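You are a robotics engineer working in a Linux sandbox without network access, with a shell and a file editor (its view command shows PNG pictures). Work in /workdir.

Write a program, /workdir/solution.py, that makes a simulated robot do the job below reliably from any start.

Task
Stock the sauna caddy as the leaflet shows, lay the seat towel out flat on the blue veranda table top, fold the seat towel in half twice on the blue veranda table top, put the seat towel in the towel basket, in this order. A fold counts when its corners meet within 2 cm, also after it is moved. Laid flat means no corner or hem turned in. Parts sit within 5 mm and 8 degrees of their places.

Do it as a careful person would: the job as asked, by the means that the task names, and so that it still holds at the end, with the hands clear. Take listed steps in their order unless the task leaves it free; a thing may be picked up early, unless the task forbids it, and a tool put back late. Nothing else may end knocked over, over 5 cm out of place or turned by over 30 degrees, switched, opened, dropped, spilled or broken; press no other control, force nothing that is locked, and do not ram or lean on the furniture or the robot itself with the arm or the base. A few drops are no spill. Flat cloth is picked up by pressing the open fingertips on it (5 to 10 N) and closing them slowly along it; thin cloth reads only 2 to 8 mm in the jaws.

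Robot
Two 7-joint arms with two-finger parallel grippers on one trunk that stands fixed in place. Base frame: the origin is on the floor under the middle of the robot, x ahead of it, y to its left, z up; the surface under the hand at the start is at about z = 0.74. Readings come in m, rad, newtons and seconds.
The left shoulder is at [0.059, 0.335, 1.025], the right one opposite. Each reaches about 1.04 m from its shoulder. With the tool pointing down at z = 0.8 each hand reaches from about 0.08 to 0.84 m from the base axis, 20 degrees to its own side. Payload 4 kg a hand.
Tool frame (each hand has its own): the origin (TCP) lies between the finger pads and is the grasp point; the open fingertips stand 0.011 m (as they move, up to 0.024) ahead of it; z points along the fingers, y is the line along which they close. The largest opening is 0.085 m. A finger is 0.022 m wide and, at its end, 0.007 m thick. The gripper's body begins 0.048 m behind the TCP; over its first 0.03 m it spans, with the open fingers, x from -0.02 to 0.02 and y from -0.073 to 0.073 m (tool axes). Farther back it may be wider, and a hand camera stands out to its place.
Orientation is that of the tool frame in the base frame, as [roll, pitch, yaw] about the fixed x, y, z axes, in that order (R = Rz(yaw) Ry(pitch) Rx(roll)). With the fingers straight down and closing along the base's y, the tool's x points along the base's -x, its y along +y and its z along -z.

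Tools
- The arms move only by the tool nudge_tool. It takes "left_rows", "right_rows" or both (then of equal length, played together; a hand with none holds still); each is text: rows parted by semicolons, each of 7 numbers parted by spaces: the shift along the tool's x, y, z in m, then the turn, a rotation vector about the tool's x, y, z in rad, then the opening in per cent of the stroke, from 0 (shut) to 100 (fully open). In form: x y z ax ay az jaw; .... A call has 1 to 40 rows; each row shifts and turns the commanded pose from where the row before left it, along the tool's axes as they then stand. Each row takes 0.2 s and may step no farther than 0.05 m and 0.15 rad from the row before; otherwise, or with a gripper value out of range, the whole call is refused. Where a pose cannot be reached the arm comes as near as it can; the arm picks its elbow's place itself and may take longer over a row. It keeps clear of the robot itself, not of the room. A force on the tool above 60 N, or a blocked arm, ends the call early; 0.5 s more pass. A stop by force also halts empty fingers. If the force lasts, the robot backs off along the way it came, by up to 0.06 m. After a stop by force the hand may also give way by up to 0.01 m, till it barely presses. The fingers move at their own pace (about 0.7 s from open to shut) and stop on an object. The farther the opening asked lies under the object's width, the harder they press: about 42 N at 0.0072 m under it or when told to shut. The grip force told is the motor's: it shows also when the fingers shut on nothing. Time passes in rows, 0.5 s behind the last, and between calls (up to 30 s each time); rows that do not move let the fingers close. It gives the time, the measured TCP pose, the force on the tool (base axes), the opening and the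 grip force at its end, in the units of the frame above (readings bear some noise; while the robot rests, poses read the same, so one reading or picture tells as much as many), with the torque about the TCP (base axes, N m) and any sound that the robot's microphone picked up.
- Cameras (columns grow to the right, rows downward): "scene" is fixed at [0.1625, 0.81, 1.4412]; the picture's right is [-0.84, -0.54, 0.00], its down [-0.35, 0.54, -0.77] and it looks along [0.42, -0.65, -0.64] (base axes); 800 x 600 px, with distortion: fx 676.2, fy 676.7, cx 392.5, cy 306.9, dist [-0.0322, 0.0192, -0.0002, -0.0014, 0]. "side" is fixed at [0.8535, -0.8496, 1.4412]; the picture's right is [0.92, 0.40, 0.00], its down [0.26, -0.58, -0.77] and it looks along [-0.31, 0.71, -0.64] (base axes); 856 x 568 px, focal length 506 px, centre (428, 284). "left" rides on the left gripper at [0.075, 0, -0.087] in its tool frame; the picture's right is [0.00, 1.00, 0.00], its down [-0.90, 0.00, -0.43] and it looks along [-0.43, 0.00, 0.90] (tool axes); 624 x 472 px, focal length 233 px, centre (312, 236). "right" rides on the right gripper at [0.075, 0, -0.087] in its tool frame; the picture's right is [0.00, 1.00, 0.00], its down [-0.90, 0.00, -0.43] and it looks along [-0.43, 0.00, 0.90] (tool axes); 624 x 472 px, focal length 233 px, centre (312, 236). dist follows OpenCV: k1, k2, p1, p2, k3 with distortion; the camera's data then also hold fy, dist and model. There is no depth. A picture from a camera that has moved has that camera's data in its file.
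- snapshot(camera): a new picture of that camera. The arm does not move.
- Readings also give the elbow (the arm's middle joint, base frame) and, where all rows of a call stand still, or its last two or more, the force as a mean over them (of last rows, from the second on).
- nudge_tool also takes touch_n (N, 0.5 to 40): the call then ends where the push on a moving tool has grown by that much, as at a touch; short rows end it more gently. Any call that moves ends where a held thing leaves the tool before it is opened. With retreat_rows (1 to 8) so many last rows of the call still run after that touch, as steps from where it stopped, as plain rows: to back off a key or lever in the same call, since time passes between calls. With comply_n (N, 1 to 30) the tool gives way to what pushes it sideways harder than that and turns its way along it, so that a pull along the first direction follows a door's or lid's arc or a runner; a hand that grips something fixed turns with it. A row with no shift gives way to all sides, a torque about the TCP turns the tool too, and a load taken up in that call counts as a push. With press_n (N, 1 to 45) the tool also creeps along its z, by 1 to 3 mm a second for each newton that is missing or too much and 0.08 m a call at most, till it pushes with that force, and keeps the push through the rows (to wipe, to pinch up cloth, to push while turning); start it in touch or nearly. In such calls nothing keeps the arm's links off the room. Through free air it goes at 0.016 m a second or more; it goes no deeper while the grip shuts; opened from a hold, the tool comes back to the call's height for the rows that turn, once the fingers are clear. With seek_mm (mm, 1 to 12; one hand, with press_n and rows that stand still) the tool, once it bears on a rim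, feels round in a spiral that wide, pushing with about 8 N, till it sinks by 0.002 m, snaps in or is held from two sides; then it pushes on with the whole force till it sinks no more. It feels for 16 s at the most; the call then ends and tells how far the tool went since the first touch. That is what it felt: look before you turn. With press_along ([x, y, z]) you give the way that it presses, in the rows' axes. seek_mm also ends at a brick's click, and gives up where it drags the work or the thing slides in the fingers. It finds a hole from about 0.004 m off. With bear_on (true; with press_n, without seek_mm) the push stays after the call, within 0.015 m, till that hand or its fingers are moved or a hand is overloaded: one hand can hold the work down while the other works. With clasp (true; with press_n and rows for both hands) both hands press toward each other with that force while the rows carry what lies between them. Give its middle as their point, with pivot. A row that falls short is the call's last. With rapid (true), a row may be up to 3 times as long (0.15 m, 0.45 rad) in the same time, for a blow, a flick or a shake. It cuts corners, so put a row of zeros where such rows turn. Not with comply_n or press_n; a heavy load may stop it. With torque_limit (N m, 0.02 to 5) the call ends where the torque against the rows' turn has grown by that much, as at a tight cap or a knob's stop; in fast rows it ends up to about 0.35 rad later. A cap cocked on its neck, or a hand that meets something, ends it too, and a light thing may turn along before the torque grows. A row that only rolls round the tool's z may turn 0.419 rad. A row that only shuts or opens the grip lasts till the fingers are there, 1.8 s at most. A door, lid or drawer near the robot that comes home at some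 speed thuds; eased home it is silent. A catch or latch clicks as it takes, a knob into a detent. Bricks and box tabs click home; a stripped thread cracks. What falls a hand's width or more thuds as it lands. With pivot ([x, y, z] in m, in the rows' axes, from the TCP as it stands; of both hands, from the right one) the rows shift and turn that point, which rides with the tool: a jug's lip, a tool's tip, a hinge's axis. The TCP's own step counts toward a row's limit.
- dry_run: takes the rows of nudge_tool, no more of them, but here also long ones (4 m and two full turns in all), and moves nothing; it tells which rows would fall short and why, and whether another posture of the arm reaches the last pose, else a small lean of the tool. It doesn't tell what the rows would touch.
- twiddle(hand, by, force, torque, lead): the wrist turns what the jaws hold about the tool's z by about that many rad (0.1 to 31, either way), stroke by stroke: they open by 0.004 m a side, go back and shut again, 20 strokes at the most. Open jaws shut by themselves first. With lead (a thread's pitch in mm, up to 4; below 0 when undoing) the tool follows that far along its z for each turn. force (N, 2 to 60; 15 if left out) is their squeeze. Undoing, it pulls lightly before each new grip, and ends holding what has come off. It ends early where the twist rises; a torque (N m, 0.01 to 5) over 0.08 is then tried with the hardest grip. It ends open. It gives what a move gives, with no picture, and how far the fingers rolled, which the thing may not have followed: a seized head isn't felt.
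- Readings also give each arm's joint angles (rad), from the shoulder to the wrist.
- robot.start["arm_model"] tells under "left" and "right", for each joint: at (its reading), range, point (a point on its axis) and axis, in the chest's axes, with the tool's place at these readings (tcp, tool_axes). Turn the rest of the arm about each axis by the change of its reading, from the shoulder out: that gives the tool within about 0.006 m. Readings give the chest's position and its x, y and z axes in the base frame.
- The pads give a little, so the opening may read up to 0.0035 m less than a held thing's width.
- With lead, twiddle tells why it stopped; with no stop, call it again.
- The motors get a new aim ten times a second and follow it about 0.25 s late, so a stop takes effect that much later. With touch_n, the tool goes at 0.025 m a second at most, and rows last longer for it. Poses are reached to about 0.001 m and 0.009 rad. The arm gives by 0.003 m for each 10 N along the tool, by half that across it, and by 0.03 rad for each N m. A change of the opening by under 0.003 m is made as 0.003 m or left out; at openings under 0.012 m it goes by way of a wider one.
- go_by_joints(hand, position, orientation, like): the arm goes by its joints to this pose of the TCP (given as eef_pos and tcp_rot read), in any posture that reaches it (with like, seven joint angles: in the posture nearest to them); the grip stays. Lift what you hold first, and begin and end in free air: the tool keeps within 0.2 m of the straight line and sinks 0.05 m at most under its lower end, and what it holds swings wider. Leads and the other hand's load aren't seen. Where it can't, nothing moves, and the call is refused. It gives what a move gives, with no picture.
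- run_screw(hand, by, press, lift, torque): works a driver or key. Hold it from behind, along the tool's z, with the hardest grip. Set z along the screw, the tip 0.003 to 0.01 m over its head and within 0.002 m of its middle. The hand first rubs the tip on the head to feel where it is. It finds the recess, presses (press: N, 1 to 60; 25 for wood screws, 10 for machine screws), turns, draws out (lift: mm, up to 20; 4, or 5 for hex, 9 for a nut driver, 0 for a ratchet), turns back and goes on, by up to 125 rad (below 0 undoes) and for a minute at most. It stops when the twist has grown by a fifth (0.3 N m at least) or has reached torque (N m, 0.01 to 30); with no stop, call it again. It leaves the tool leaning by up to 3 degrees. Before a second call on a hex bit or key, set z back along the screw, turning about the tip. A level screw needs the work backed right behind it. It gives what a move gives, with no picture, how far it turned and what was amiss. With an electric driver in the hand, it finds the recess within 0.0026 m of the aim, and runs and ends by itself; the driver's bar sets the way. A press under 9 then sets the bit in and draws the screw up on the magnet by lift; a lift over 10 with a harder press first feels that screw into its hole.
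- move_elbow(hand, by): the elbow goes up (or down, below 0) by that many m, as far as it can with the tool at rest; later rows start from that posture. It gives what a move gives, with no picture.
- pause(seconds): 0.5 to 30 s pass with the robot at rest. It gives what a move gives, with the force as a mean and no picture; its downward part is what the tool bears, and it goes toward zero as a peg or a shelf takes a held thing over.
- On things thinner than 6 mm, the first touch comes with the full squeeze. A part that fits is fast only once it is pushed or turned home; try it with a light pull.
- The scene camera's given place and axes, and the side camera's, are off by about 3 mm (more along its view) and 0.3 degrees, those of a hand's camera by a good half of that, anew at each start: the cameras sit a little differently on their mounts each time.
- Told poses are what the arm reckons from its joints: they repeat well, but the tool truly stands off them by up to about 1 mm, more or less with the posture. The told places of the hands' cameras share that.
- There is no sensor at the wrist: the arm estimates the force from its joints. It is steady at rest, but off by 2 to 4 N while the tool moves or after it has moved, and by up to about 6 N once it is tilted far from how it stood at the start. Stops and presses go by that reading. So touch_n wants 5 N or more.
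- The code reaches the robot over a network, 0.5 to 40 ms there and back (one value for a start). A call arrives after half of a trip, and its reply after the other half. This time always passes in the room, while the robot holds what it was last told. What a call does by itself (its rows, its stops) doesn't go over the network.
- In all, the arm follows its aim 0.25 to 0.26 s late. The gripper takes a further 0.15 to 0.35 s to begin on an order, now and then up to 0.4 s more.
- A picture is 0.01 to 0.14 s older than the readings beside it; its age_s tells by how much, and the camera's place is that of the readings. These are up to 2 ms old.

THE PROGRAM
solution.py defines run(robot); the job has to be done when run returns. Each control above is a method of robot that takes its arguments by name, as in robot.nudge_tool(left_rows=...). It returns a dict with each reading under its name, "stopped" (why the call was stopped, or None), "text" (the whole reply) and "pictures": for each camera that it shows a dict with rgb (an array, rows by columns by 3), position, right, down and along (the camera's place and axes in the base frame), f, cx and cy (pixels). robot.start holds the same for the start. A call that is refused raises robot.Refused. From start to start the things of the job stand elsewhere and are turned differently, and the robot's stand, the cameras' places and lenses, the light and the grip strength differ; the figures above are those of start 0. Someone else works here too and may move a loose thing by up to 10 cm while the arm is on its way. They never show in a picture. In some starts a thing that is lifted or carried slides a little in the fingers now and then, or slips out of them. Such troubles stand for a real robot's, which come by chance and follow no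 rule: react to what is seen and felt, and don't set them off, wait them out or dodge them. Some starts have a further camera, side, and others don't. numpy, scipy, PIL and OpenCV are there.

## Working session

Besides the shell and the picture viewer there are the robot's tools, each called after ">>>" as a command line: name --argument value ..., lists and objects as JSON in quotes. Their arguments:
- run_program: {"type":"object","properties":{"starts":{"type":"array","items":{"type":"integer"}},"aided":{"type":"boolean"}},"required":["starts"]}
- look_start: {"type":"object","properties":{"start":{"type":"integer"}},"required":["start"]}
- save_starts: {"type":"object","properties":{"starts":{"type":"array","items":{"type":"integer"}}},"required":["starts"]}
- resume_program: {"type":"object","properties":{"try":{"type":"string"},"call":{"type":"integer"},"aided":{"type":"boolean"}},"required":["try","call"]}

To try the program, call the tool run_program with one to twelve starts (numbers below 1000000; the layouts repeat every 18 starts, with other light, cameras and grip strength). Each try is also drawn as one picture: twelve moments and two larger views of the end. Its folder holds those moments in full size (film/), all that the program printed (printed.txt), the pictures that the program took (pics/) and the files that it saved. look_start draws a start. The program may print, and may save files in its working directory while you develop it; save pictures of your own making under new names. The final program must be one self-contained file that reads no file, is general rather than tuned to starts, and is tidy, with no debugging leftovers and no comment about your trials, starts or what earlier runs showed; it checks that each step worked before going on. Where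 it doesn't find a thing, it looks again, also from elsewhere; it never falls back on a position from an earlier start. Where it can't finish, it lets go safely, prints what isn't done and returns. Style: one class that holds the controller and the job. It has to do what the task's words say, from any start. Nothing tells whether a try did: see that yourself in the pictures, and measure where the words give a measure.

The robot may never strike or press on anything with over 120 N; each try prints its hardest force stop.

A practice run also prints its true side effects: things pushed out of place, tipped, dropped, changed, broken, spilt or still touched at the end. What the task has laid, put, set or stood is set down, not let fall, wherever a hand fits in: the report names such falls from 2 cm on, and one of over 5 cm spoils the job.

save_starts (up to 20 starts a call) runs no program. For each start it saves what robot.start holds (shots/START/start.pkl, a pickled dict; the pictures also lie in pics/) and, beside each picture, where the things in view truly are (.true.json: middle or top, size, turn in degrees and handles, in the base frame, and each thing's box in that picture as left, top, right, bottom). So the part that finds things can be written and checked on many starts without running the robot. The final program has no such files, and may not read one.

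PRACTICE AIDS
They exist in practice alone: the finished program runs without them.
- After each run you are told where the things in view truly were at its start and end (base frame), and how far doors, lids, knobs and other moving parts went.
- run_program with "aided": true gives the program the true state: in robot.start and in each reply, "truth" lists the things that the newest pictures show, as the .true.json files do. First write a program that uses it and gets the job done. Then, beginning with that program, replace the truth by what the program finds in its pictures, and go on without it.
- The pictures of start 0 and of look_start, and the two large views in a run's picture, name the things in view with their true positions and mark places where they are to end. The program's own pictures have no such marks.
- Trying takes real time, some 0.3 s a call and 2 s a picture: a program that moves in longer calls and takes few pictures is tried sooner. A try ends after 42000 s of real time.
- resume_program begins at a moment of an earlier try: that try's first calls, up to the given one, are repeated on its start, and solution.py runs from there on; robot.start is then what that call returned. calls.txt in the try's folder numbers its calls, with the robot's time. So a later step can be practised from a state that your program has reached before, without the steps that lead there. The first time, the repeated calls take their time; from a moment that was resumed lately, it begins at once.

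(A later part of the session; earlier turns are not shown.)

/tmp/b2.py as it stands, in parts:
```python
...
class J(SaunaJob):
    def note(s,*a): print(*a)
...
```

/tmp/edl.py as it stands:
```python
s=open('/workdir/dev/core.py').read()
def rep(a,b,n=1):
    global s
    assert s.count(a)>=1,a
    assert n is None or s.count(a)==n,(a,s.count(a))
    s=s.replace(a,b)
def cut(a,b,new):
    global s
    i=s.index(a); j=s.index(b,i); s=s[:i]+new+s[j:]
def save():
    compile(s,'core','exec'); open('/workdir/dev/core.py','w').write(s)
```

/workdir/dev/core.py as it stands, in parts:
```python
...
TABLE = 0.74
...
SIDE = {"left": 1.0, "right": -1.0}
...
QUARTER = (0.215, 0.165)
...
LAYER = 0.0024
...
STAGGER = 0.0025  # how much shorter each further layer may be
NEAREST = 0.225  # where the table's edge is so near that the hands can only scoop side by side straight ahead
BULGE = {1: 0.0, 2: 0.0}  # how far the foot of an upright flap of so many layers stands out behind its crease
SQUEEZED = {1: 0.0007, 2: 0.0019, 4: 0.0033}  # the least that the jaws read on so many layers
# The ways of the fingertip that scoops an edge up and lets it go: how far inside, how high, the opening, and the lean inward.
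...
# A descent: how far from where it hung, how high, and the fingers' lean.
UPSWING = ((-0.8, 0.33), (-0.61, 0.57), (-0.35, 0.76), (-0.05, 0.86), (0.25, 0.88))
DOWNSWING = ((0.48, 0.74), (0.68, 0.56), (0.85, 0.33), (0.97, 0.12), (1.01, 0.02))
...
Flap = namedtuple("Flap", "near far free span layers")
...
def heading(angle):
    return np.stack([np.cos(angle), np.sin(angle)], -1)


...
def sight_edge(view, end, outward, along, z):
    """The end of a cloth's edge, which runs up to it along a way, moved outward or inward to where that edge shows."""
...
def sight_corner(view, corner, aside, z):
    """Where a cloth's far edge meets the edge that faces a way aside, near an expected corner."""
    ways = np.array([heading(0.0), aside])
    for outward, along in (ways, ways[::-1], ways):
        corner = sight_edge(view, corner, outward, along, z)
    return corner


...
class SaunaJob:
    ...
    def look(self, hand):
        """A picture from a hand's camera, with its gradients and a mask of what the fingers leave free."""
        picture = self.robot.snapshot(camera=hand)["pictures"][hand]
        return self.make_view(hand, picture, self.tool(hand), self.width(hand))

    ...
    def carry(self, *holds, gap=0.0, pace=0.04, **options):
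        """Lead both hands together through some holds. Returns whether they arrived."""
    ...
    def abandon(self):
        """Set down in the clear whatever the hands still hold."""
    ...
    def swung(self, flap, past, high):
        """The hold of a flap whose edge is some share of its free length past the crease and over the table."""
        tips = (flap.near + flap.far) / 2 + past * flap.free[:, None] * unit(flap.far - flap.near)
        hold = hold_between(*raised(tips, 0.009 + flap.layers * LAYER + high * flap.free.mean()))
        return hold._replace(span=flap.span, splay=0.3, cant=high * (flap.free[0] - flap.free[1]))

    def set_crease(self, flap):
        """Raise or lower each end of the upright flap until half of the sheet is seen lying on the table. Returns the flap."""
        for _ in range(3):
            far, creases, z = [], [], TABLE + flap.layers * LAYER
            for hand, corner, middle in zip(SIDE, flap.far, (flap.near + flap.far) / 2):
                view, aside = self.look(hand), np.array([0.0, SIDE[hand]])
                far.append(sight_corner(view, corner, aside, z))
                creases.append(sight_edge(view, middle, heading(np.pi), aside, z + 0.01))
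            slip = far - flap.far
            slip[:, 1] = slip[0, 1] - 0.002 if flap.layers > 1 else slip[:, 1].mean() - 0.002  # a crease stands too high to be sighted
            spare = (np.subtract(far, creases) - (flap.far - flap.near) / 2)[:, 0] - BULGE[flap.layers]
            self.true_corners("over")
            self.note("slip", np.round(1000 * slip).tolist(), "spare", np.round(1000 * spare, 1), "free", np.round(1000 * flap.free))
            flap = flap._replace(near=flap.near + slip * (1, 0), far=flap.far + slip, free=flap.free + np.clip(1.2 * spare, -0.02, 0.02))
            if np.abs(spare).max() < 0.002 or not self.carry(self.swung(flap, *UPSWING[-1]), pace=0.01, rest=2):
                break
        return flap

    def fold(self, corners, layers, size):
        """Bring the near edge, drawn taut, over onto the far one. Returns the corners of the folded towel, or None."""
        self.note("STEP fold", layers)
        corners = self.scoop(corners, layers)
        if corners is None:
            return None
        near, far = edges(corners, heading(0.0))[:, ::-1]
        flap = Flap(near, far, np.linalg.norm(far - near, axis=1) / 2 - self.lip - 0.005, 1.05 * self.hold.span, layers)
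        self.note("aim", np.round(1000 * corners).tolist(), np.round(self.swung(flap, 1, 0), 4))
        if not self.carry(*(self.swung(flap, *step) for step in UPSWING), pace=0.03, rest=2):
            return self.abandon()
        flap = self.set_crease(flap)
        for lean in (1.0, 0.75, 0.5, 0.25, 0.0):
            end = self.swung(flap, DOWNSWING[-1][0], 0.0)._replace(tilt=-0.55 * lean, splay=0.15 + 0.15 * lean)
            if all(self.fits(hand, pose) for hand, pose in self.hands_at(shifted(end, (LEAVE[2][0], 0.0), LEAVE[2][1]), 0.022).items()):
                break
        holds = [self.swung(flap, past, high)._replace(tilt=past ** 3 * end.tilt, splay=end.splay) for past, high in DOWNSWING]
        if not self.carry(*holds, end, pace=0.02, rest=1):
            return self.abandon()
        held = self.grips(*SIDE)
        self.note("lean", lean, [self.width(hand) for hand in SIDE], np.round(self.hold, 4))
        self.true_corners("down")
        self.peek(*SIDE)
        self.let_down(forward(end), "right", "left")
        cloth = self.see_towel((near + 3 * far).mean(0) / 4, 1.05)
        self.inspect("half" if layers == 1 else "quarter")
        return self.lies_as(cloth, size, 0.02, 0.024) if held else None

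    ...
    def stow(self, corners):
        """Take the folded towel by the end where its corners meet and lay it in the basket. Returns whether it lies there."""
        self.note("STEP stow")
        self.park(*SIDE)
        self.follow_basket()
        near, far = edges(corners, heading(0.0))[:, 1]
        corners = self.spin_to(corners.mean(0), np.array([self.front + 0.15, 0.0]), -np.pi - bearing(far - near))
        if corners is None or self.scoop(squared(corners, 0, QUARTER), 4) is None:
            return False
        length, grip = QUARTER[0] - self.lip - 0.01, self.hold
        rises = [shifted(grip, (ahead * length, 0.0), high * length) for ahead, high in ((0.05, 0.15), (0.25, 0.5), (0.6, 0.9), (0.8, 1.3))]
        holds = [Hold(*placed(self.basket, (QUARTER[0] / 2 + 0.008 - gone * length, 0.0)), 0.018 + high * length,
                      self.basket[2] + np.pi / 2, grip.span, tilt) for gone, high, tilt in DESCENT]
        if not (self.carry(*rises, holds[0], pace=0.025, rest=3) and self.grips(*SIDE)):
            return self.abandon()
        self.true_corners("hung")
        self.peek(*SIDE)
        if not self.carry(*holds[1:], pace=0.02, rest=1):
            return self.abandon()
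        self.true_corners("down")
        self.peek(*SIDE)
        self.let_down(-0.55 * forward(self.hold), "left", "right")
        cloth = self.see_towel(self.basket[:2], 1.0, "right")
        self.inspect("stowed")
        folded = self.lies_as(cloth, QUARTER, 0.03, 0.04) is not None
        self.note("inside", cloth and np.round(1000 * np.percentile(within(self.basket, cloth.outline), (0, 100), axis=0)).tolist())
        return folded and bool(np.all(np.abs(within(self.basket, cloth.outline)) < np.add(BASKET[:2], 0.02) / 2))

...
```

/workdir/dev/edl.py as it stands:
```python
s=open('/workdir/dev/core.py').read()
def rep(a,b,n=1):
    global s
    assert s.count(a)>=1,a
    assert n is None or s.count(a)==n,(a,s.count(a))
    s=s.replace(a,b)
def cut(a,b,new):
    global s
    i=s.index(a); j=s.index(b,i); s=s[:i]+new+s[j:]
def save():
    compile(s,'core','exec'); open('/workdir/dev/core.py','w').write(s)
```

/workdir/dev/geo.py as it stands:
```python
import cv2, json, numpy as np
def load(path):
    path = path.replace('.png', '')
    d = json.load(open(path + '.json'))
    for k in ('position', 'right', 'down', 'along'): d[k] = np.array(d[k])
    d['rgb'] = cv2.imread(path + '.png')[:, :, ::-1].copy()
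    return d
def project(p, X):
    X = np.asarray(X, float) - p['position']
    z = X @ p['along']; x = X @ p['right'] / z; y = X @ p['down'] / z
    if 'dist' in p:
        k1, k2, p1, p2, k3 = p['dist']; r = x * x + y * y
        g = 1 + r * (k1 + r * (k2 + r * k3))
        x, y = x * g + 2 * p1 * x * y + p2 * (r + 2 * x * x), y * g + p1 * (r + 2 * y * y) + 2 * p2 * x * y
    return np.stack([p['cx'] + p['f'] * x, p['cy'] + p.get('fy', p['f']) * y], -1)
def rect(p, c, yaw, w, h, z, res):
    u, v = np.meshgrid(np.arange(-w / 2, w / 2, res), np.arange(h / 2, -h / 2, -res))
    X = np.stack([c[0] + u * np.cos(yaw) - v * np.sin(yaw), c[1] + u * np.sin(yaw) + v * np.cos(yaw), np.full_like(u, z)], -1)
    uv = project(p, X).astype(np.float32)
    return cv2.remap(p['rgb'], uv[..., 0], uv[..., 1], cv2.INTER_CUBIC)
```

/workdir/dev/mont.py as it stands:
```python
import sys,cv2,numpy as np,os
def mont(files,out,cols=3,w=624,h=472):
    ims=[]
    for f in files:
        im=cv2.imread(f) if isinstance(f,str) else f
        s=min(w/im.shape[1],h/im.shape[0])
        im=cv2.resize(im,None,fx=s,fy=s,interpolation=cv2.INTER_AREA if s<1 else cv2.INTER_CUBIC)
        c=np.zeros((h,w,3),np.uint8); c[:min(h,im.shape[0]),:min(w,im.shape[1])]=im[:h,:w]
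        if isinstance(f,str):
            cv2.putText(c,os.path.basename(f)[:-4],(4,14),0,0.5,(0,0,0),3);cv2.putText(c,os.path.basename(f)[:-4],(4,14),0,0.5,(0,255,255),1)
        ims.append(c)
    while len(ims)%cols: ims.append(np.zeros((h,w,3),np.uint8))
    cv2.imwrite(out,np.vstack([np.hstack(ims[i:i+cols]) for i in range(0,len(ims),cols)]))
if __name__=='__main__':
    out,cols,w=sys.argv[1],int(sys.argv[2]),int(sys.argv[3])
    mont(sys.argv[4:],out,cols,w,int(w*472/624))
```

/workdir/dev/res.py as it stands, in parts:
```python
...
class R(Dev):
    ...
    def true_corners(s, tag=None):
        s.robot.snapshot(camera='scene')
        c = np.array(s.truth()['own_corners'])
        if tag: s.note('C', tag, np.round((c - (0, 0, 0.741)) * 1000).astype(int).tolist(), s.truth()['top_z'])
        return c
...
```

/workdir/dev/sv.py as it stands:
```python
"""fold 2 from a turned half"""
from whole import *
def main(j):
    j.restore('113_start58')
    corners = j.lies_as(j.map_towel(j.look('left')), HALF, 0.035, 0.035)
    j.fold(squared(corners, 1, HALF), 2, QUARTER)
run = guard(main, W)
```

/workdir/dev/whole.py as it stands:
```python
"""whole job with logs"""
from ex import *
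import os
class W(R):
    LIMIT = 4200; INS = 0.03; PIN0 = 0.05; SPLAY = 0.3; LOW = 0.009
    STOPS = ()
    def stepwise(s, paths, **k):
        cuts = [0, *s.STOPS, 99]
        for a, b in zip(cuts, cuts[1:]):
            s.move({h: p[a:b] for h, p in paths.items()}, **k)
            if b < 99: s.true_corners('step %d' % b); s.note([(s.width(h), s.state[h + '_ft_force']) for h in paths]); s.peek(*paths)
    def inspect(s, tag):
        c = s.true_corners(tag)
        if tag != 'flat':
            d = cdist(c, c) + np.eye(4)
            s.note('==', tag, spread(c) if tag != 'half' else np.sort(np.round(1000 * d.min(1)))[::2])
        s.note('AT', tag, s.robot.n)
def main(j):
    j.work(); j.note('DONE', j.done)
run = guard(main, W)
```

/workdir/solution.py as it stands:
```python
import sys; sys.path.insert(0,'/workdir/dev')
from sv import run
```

View /workdir/v/a.png

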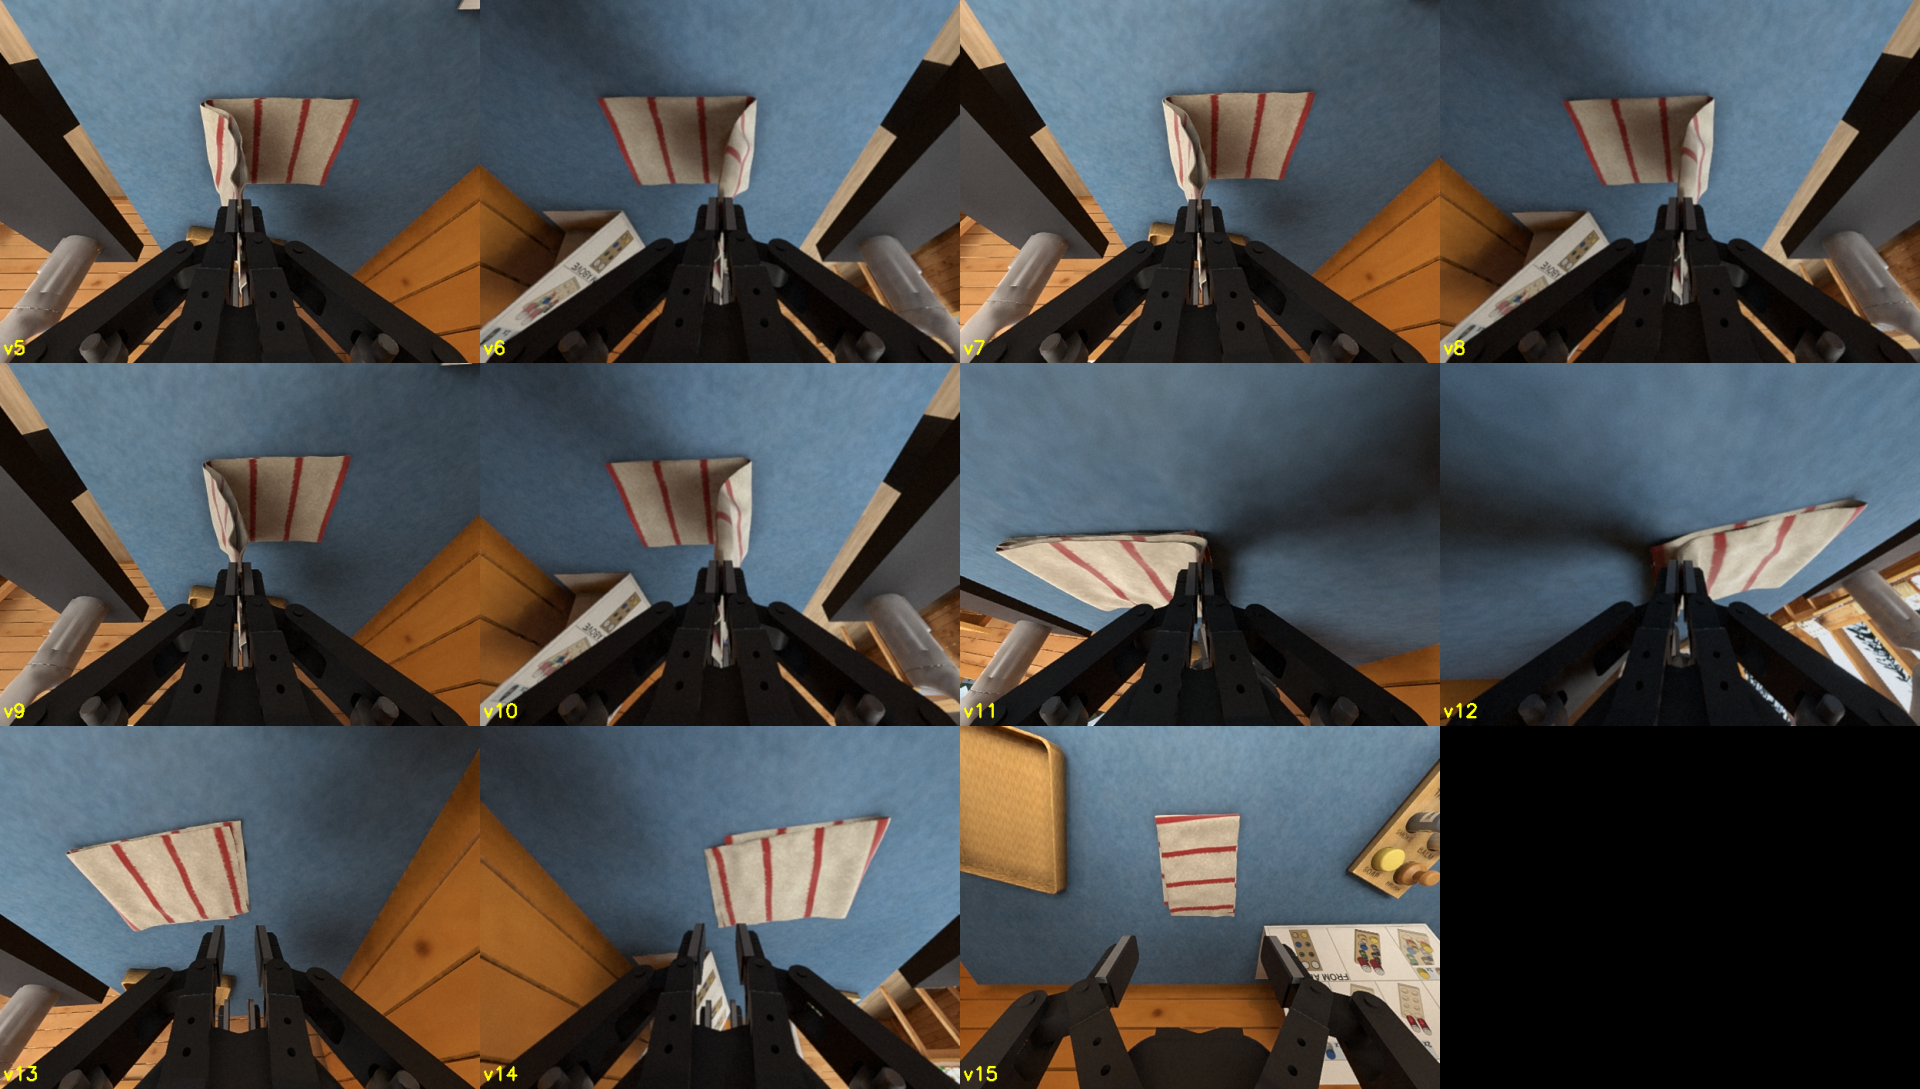

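```bash
cd /workdir/dev && cat > e_.py <<'EOF'
from edl import *
cut("    def set_crease(", "    def fold(", '''    def sight_flap(self, flap):
        """The upright flap, corrected by where the far corners lie and by how much of the sheet is still on the table."""
        far, feet, z = [], [], TABLE + flap.layers * LAYER
        for hand, corner, middle in zip(SIDE, flap.far, (flap.near + flap.far) / 2):
            view, aside = self.look(hand), np.array([0.0, SIDE[hand]])
            far.append(sight_corner(view, corner, aside, z))
            feet.append(sight_edge(view, middle, heading(np.pi), aside, z + 0.01))
        slip = far - flap.far
        slip[:, 1] = (slip[:, 1].mean() if flap.layers == 1 else slip[0, 1]) - 0.002  # a crease stands too high to be sighted
        spare = (np.subtract(far, feet) - (flap.far - flap.near) / 2)[:, 0] - BULGE[flap.layers]
        self.true_corners("over")
        self.note("slip", np.round(1000 * slip).tolist(), "spare", np.round(1000 * spare, 1), "free", np.round(1000 * flap.free))
        return flap._replace(near=flap.near + slip * (1, 0), far=flap.far + slip, free=flap.free + np.clip(1.2 * spare, -0.025, 0.015))

''')
rep("flap = self.set_crease(flap)", "flap = self.sight_flap(flap)")
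rep("for past, high in DOWNSWING]", "for past, high in UPSWING[-1:] + DOWNSWING]")
rep("BULGE = {1: 0.0, 2: 0.0}  # how far the foot of an upright flap of so many layers stands out behind its crease",
    "BULGE = {1: (0.007, 0.007), 2: (0.011, 0.006)}  # how far an upright flap of so many layers stands out behind its crease, left and right")
save()
EOF
python3 e_.py; python3 ft.py 113_start58; cd ..; printf "import sys; sys.path.insert(0,'/workdir/dev')\nfrom j2 import run\n" > solution.py && python3 -c "import solution"
```

```text
113_start58 L4 0.274 y 0.0 [1.0, 1.0] [ 111  225   -2 -641   43] [  27  155   12 -540   35] [  27  173   12 -638    6]
```

>>> resume_program --try "113_start58" --call 213 --aided true

```text
start 58: the program ran to its end; ended at 582 s after 135 calls; force stops 0; side effects: none; picture: runs/140_start58/film.png
truly, at the start (base frame, m): sauna caddy middle [0.492, 0.472, 0.751], turned 64.0 degrees; brown scent bottle middle [0.674, 0.213, 0.785], turned 88.0 degrees; green scent bottle middle [0.622, 0.141, 0.785], turned -108.0 degrees; grey scent bottle middle [0.534, 0.16, 0.785], turned 113.0 degrees; foot balm pot middle [0.396, 0.123, 0.766], turned 169.0 degrees; round yellow soap middle [0.348, 0.047, 0.758], turned -174.0 degrees; round bath brush middle [0.362, 0.207, 0.773], turned -112.0 degrees; berry cordial can middle [0.523, 0.257, 0.786], turned -95.0 degrees; berry cordial can middle [0.642, 0.049, 0.786], turned -125.0 degrees; seat towel middle [0.446, -0.065, 0.759], its own corners [[0.456, 0.04, 0.741], [0.511, -0.108, 0.741], [0.392, -0.18, 0.742], [0.347, -0.013, 0.756]], 27% lying open; blue veranda table top top [0.62, 0.0, 0.74], turned -90.0 degrees; towel basket top [0.488, -0.379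, 0.745], turned -107.0 degrees; towel basket middle [0.488, -0.379, 0.76], turned -107.0 degrees; sauna caddy leaflet middle [0.845, 0.383, 0.873], turned -89.0 degrees
truly, at the end (base frame, m): sauna caddy middle [0.492, 0.472, 0.751], turned 64.0 degrees; brown scent bottle middle [0.438, 0.459, 0.793], turned 57.0 degrees; green scent bottle middle [0.467, 0.523, 0.793], turned -4.0 degrees; grey scent bottle middle [0.506, 0.426, 0.793], turned 113.0 degrees; foot balm pot middle [0.537, 0.488, 0.774], turned 168.0 degrees; round yellow soap middle [0.576, 0.392, 0.766], turned -174.0 degrees; round bath brush middle [0.606, 0.454, 0.781], turned -112.0 degrees; berry cordial can middle [0.369, 0.492, 0.794], turned -94.0 degrees; berry cordial can middle [0.399, 0.556, 0.794], turned 167.0 degrees; seat towel middle [0.49, -0.385, 0.75], its own corners [[0.364, -0.428, 0.749], [0.372, -0.429, 0.75], [0.371, -0.428, 0.746], [0.371, -0.428, 0.765]], 26% lying open; blue veranda table top top [0.62, 0.0, 0.74], turned -90.0 degrees; towel basket top [0.488, -0.379, 0.745], turned -107.0 degrees; towel basket middle [0.488, -0.379, 0.76], turned -107.0 degrees
```

```bash
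cd /workdir && tail -n +16 runs/140_start58/log.txt | grep -v -e " AT " -e "T round" -e level -e seen | cut -d' ' -f2,5- | cut -c1-160
```

```text
v0 C pulled [[261, 292, 0], [261, -131, -3], [594, -139, 0], [597, 286, 0]] 0.749
v2 scooped [0.0016, 0.0016] None
v2 C scooped [[290, 282, 41], [285, -120, 38], [593, -139, 0], [596, 286, 0]] 0.782
v4 aim [[261.0, 298.0], [261.0, -134.0], [588.0, -143.0], [593.0, 286.0]] [0.5642 0.0726 0.0114 1.5587 0.3909 0.     0.3    0.    ]
v6 C over [[462, 292, 137], [458, -141, 150], [595, -139, 0], [596, 285, 0]] 0.893
v6 slip [[4.0, -3.0], [9.0, -3.0]] spare [-3.5 12. ] free [140. 137.]
v6 lean 1.0 [0.0016, 0.0016] [ 0.5775  0.0701  0.0114  1.6151  0.3909 -0.55    0.3    -0.    ]
v6 C down [[572, 287, 16], [597, -146, 27], [604, -141, 0], [592, 282, 0]] 0.773
v8 C let right [[572, 287, 16], [606, -143, 4], [604, -142, 0], [592, 282, 0]] 0.773
v8 C let left [[574, 287, 2], [606, -143, 4], [604, -142, 0], [592, 282, 0]] 0.76
v10 HOME left [-0.888, 0.7, -1.895, 1.531, 0.677, 1.806, 2.032]
v10 HOME right [-0.977, 0.473, -1.651, 1.522, 0.475, 1.651, 2.3]
v11 C half [[574, 287, 2], [606, -143, 4], [604, -142, 0], [592, 282, 0]] 0.76
v11 == half [ 5. 19.]
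v11 sheet [ 9.  4. -2. -0.] stray 10.6 area 1.026
v11 STEP turn 0.0
v12 sheet [ 7.  3. -0.  0.] stray 6.0 area 1.03
v12 C half [[280, 75, 0], [713, 81, 3], [714, 78, 0], [289, 84, 0]] 0.758
v12 == half [ 4. 13.]
v12 STEP fold 2
v12 C pulled [[252, 77, 0], [688, 84, 3], [689, 81, 0], [262, 83, -1]] 0.756
v14 scooped [0.0023, 0.0029] None
v14 C scooped [[280, 80, 47], [687, 84, 3], [688, 81, 0], [284, 79, 33]] 0.789
v16 aim [[259.0, -80.0], [689.0, -80.0], [689.0, 85.0], [259.0, 85.0]] [0.66   0.0026 0.0138 1.5708 0.1292 0.     0.3    0.    ]
v18 C over [[522, 88, 205], [687, 84, 3], [688, 81, 0], [521, 85, 192]] 0.952
v18 slip [[1.0, -4.0], [-2.0, -4.0]] spare [-3.5 -3.5] free [186. 186.]
v18 lean 1.0 [0.0023, 0.0029] [ 0.6571 -0.0006  0.0138  1.5526  0.1292 -0.55    0.3    -0.    ]
v18 C down [[667, 85, 38], [693, 81, 5], [694, 78, 1], [662, 81, 27]] 0.79
v20 C let right [[667, 86, 39], [693, 82, 5], [694, 79, 1], [663, 82, 28]] 0.786
v20 C let left [[712, 81, 3], [693, 83, 3], [694, 79, 0], [699, 78, 11]] 0.762
v23 C quarter [[712, 81, 3], [693, 83, 4], [694, 79, 0], [699, 78, 11]] 0.762
v23 == quarter 19
v23 sheet [1. 1. 8. 5.] stray 5.0 area 1.056
v23 STEP stow
v24 basket now [ 1. -1. -1.] 0.87
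v25 C moved [[313, -82, 4], [333, -84, 3], [332, -81, 0], [327, -80, 9]] 0.761
v25 == moved 20
v25 sheet [15.  6.  3.  2.] stray 4.1 area 1.081
v25 C pulled [[248, -81, -3], [268, -84, 2], [266, -80, 0], [261, -80, 8]] 0.762
v27 scooped [0.0044, 0.0047] None
v27 C scooped [[285, -81, 27], [286, -82, 31], [286, -79, 30], [282, -76, 49]] 0.79
v29 C hung [[574, -486, 256], [575, -487, 259], [575, -484, 257], [579, -480, 277]] 1.02
v31 C down [[393, -436, 29], [394, -437, 32], [395, -434, 30], [392, -431, 51]] 0.792
v33 C let left [[393, -436, 29], [394, -437, 32], [394, -434, 30], [392, -430, 51]] 0.792
v33 C let right [[364, -428, 8], [372, -429, 9], [371, -428, 5], [371, -428, 24]] 0.769
v36 C stowed [[364, -428, 8], [372, -429, 9], [371, -428, 5], [371, -428, 24]] 0.769
v36 == stowed 19
v36 sheet [ 5.  6.  7. -0.] stray 4.6 area 1.067
v36 inside [[-104.0, -92.0], [122.0, 86.0]]
v36 STOWED True
```

```bash
cd /workdir/dev; python3 rd.py '140*' 4 480 5 6 7 11 17 19 21 23 25 34 35 36
```

```text
(no output)
```

View /workdir/v/a.png

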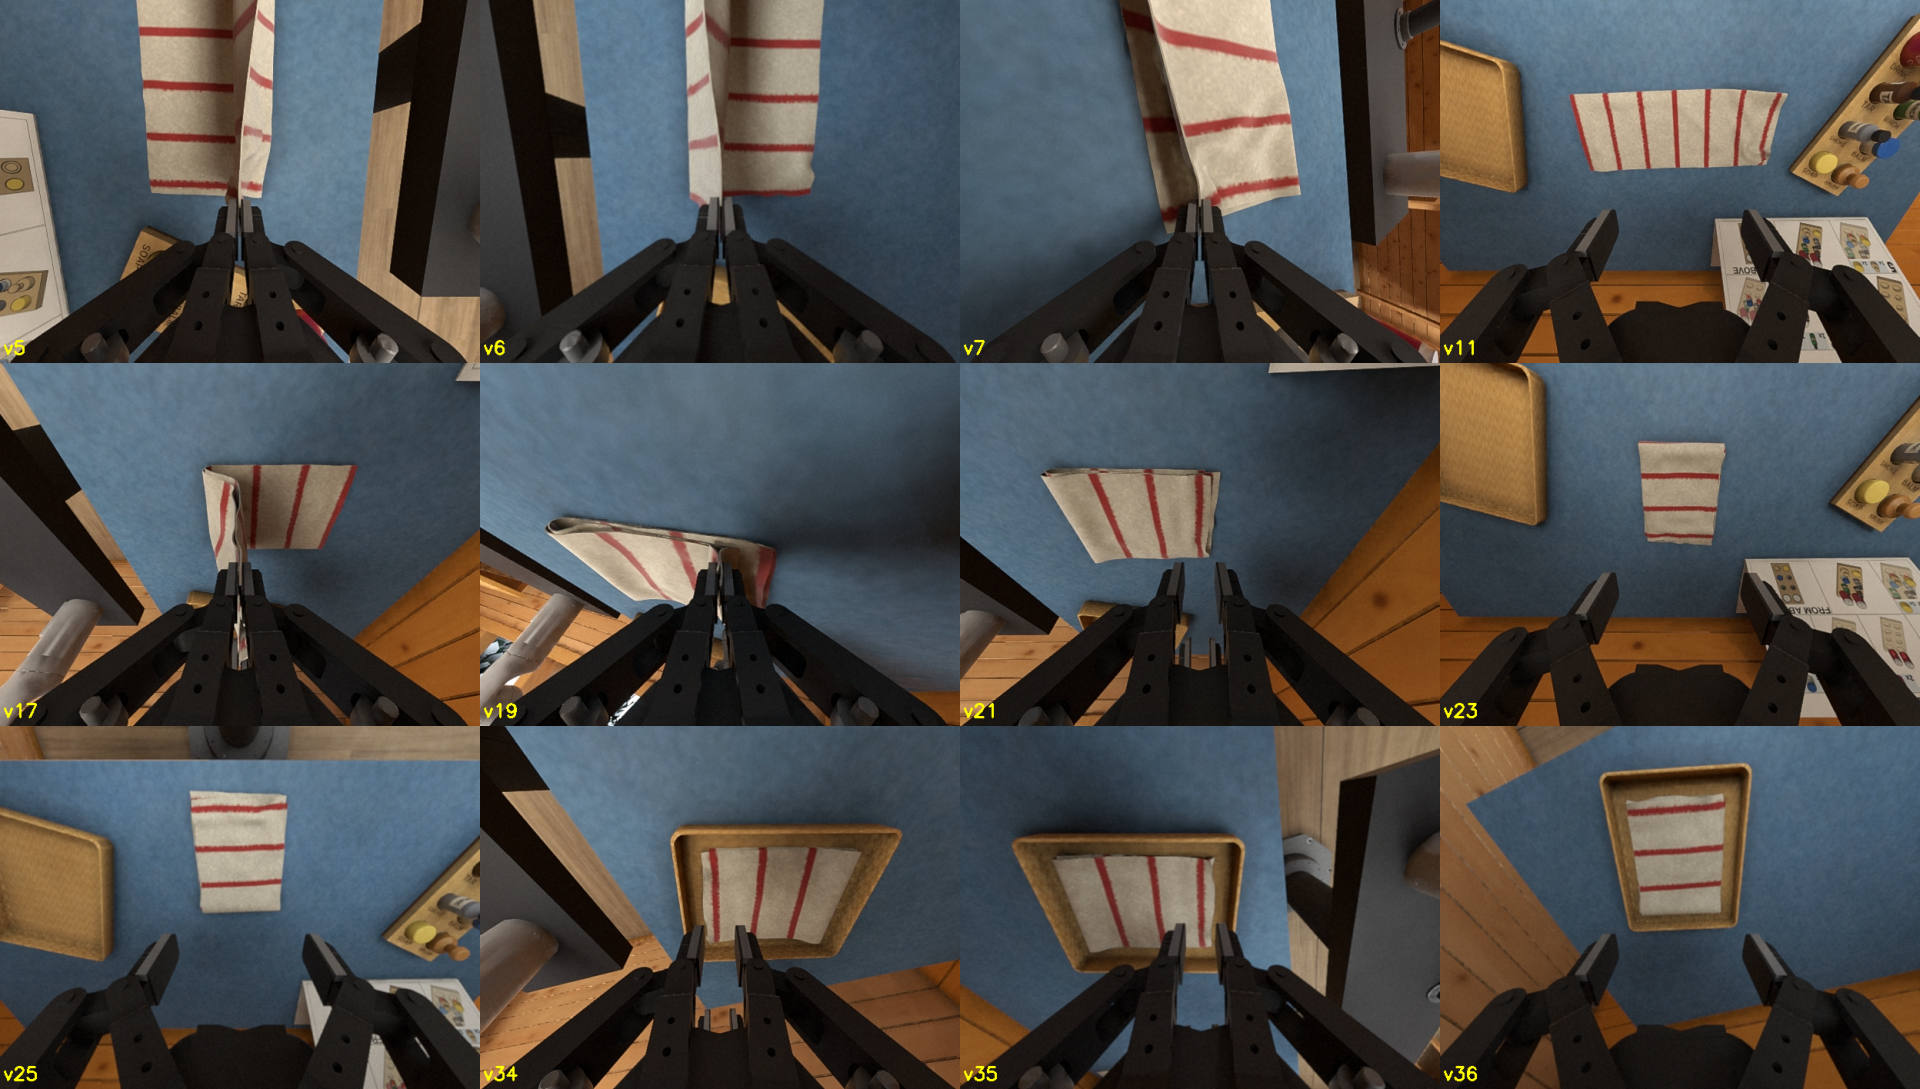

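```bash
cd /workdir/dev; python3 cz.py 2 137 138 | cut -c1-70; python3 cz.py 1 138 | cut -c1-70
```

```text
137_start58 l edge err 3 B 238 tip [113. 110.] lip 34 true [25. 15.] f
137_start58 r edge err 1 B 232 tip [110. 111.] lip 41 true [-26. -33.]
138_start58 l edge err 2 B 233 tip [108. 111.] lip 42 true [20. 17.] f
138_start58 r edge err 1 B 231 tip [108. 112.] lip 44 true [-32. -33.]
138_start58 l edge err 1 B 167 tip [82. 89.] lip 42 true [6.] final-ti
138_start58 r edge err 1 B 171 tip [86. 90.] lip 35 true [20.] final-t
```

```bash
cd /workdir/dev && cat > e_.py <<'EOF'
from edl import *
cut("UPSWING = ", "DESCENT", '''UPSWING = ((-0.8, 0.33), (-0.61, 0.56), (-0.35, 0.73), (-0.05, 0.81), (0.25, 0.8), (0.5, 0.65), (0.72, 0.44))
DOWNSWING = ((0.85, 0.28), (0.96, 0.11), (1.02, 0.02))
''')
cut("BULGE = ", "SQUEEZED", "BULGE = {1: 0.002, 2: 0.0065}  # how far the crease of so many layers stands out behind the sheet's middle\n")
cut("    def sight_flap(", "    def fold(", '''    def swing_over(self, flap):
        """Swing a flap over till its crease forms; if that is not in the middle, swing back and try with another length.

        Returns the flap as it was last seen, or None if the hands were stopped."""
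        steps, z = UPSWING, TABLE + flap.layers * LAYER
        for tries_left in (2, 1, 0):
            if not self.carry(*(self.swung(flap, *step) for step in steps), pace=0.03, rest=2):
                return None
            far, creases = [], []
            for hand, corner, middle in zip(SIDE, flap.far, (flap.near + flap.far) / 2):
                view, aside = self.look(hand), np.array([0.0, SIDE[hand]])
                far.append(sight_corner(view, corner, aside, z))
                creases.append(sight_edge(view, middle, heading(np.pi), aside, z + 0.0016 * flap.layers))
            slip = far - flap.far
            slip[:, 1] = (slip[:, 1].mean() if flap.layers == 1 else slip[0, 1]) - 0.002  # a folded side stands too high to be sighted
            spare = (np.subtract(far, creases) - (flap.far - flap.near) / 2)[:, 0] - BULGE[flap.layers]
            self.true_corners("over")
            self.note("slip", np.round(1000 * slip).tolist(), "spare", np.round(1000 * spare, 1), "free", np.round(1000 * flap.free))
            flap = flap._replace(near=flap.near + slip * (1, 0), far=flap.far + slip)
            if not tries_left or abs(spare.mean()) + np.ptp(spare) / 4 < 0.007:
                return flap
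            flap, steps = flap._replace(free=flap.free + np.clip(spare + 0.4 * spare.mean(), -0.03, 0.02)), UPSWING[5:2:-1] + UPSWING[2:]

''')
cut("        flap = Flap(near, far,", "        for lean in (1.0", '''        free = np.linalg.norm(far - near, axis=1) / 2 - self.lip - 3 * STAGGER * (layers - 1)
        self.note("aim", np.round(1000 * corners).tolist(), np.round(self.hold, 4))
        flap = self.swing_over(Flap(near, far, free, 1.05 * self.hold.span, layers))
        if flap is None:
            return self.abandon()
''')
rep("tilt=past ** 3 * end.tilt, splay=end.splay) for past, high in UPSWING[-1:] + DOWNSWING]", "tilt=(0.9 - 2 * high) * end.tilt, splay=end.splay) for past, high in DOWNSWING]")
rep("length, grip = QUARTER[0] - self.lip - 0.01, self.hold", "length, grip = QUARTER[0] - self.lip - 0.008, self.hold")
save()
EOF
python3 e_.py; python3 ft.py 113_start58 093_start52
```

```text
113_start58 L4 0.274 y 0.0 [1.0, 1.0] [ 111  225    1 -626   47] [  27  155   14 -510   32] [  27  173   12 -638    5]
093_start52 L16 0.226 y -0.036 [1.0, 0.0] [  91  179    3 -626   25] [  18  154   12 -341    1] [  20  173   12 -530    5]
```

```bash
cd /workdir; cp dev/core.py dev/core_141.py; printf "import sys; sys.path.insert(0,'/workdir/dev')\nfrom whole import run\n" > solution.py && python3 -c "import solution"
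```

```text
(no output)
```

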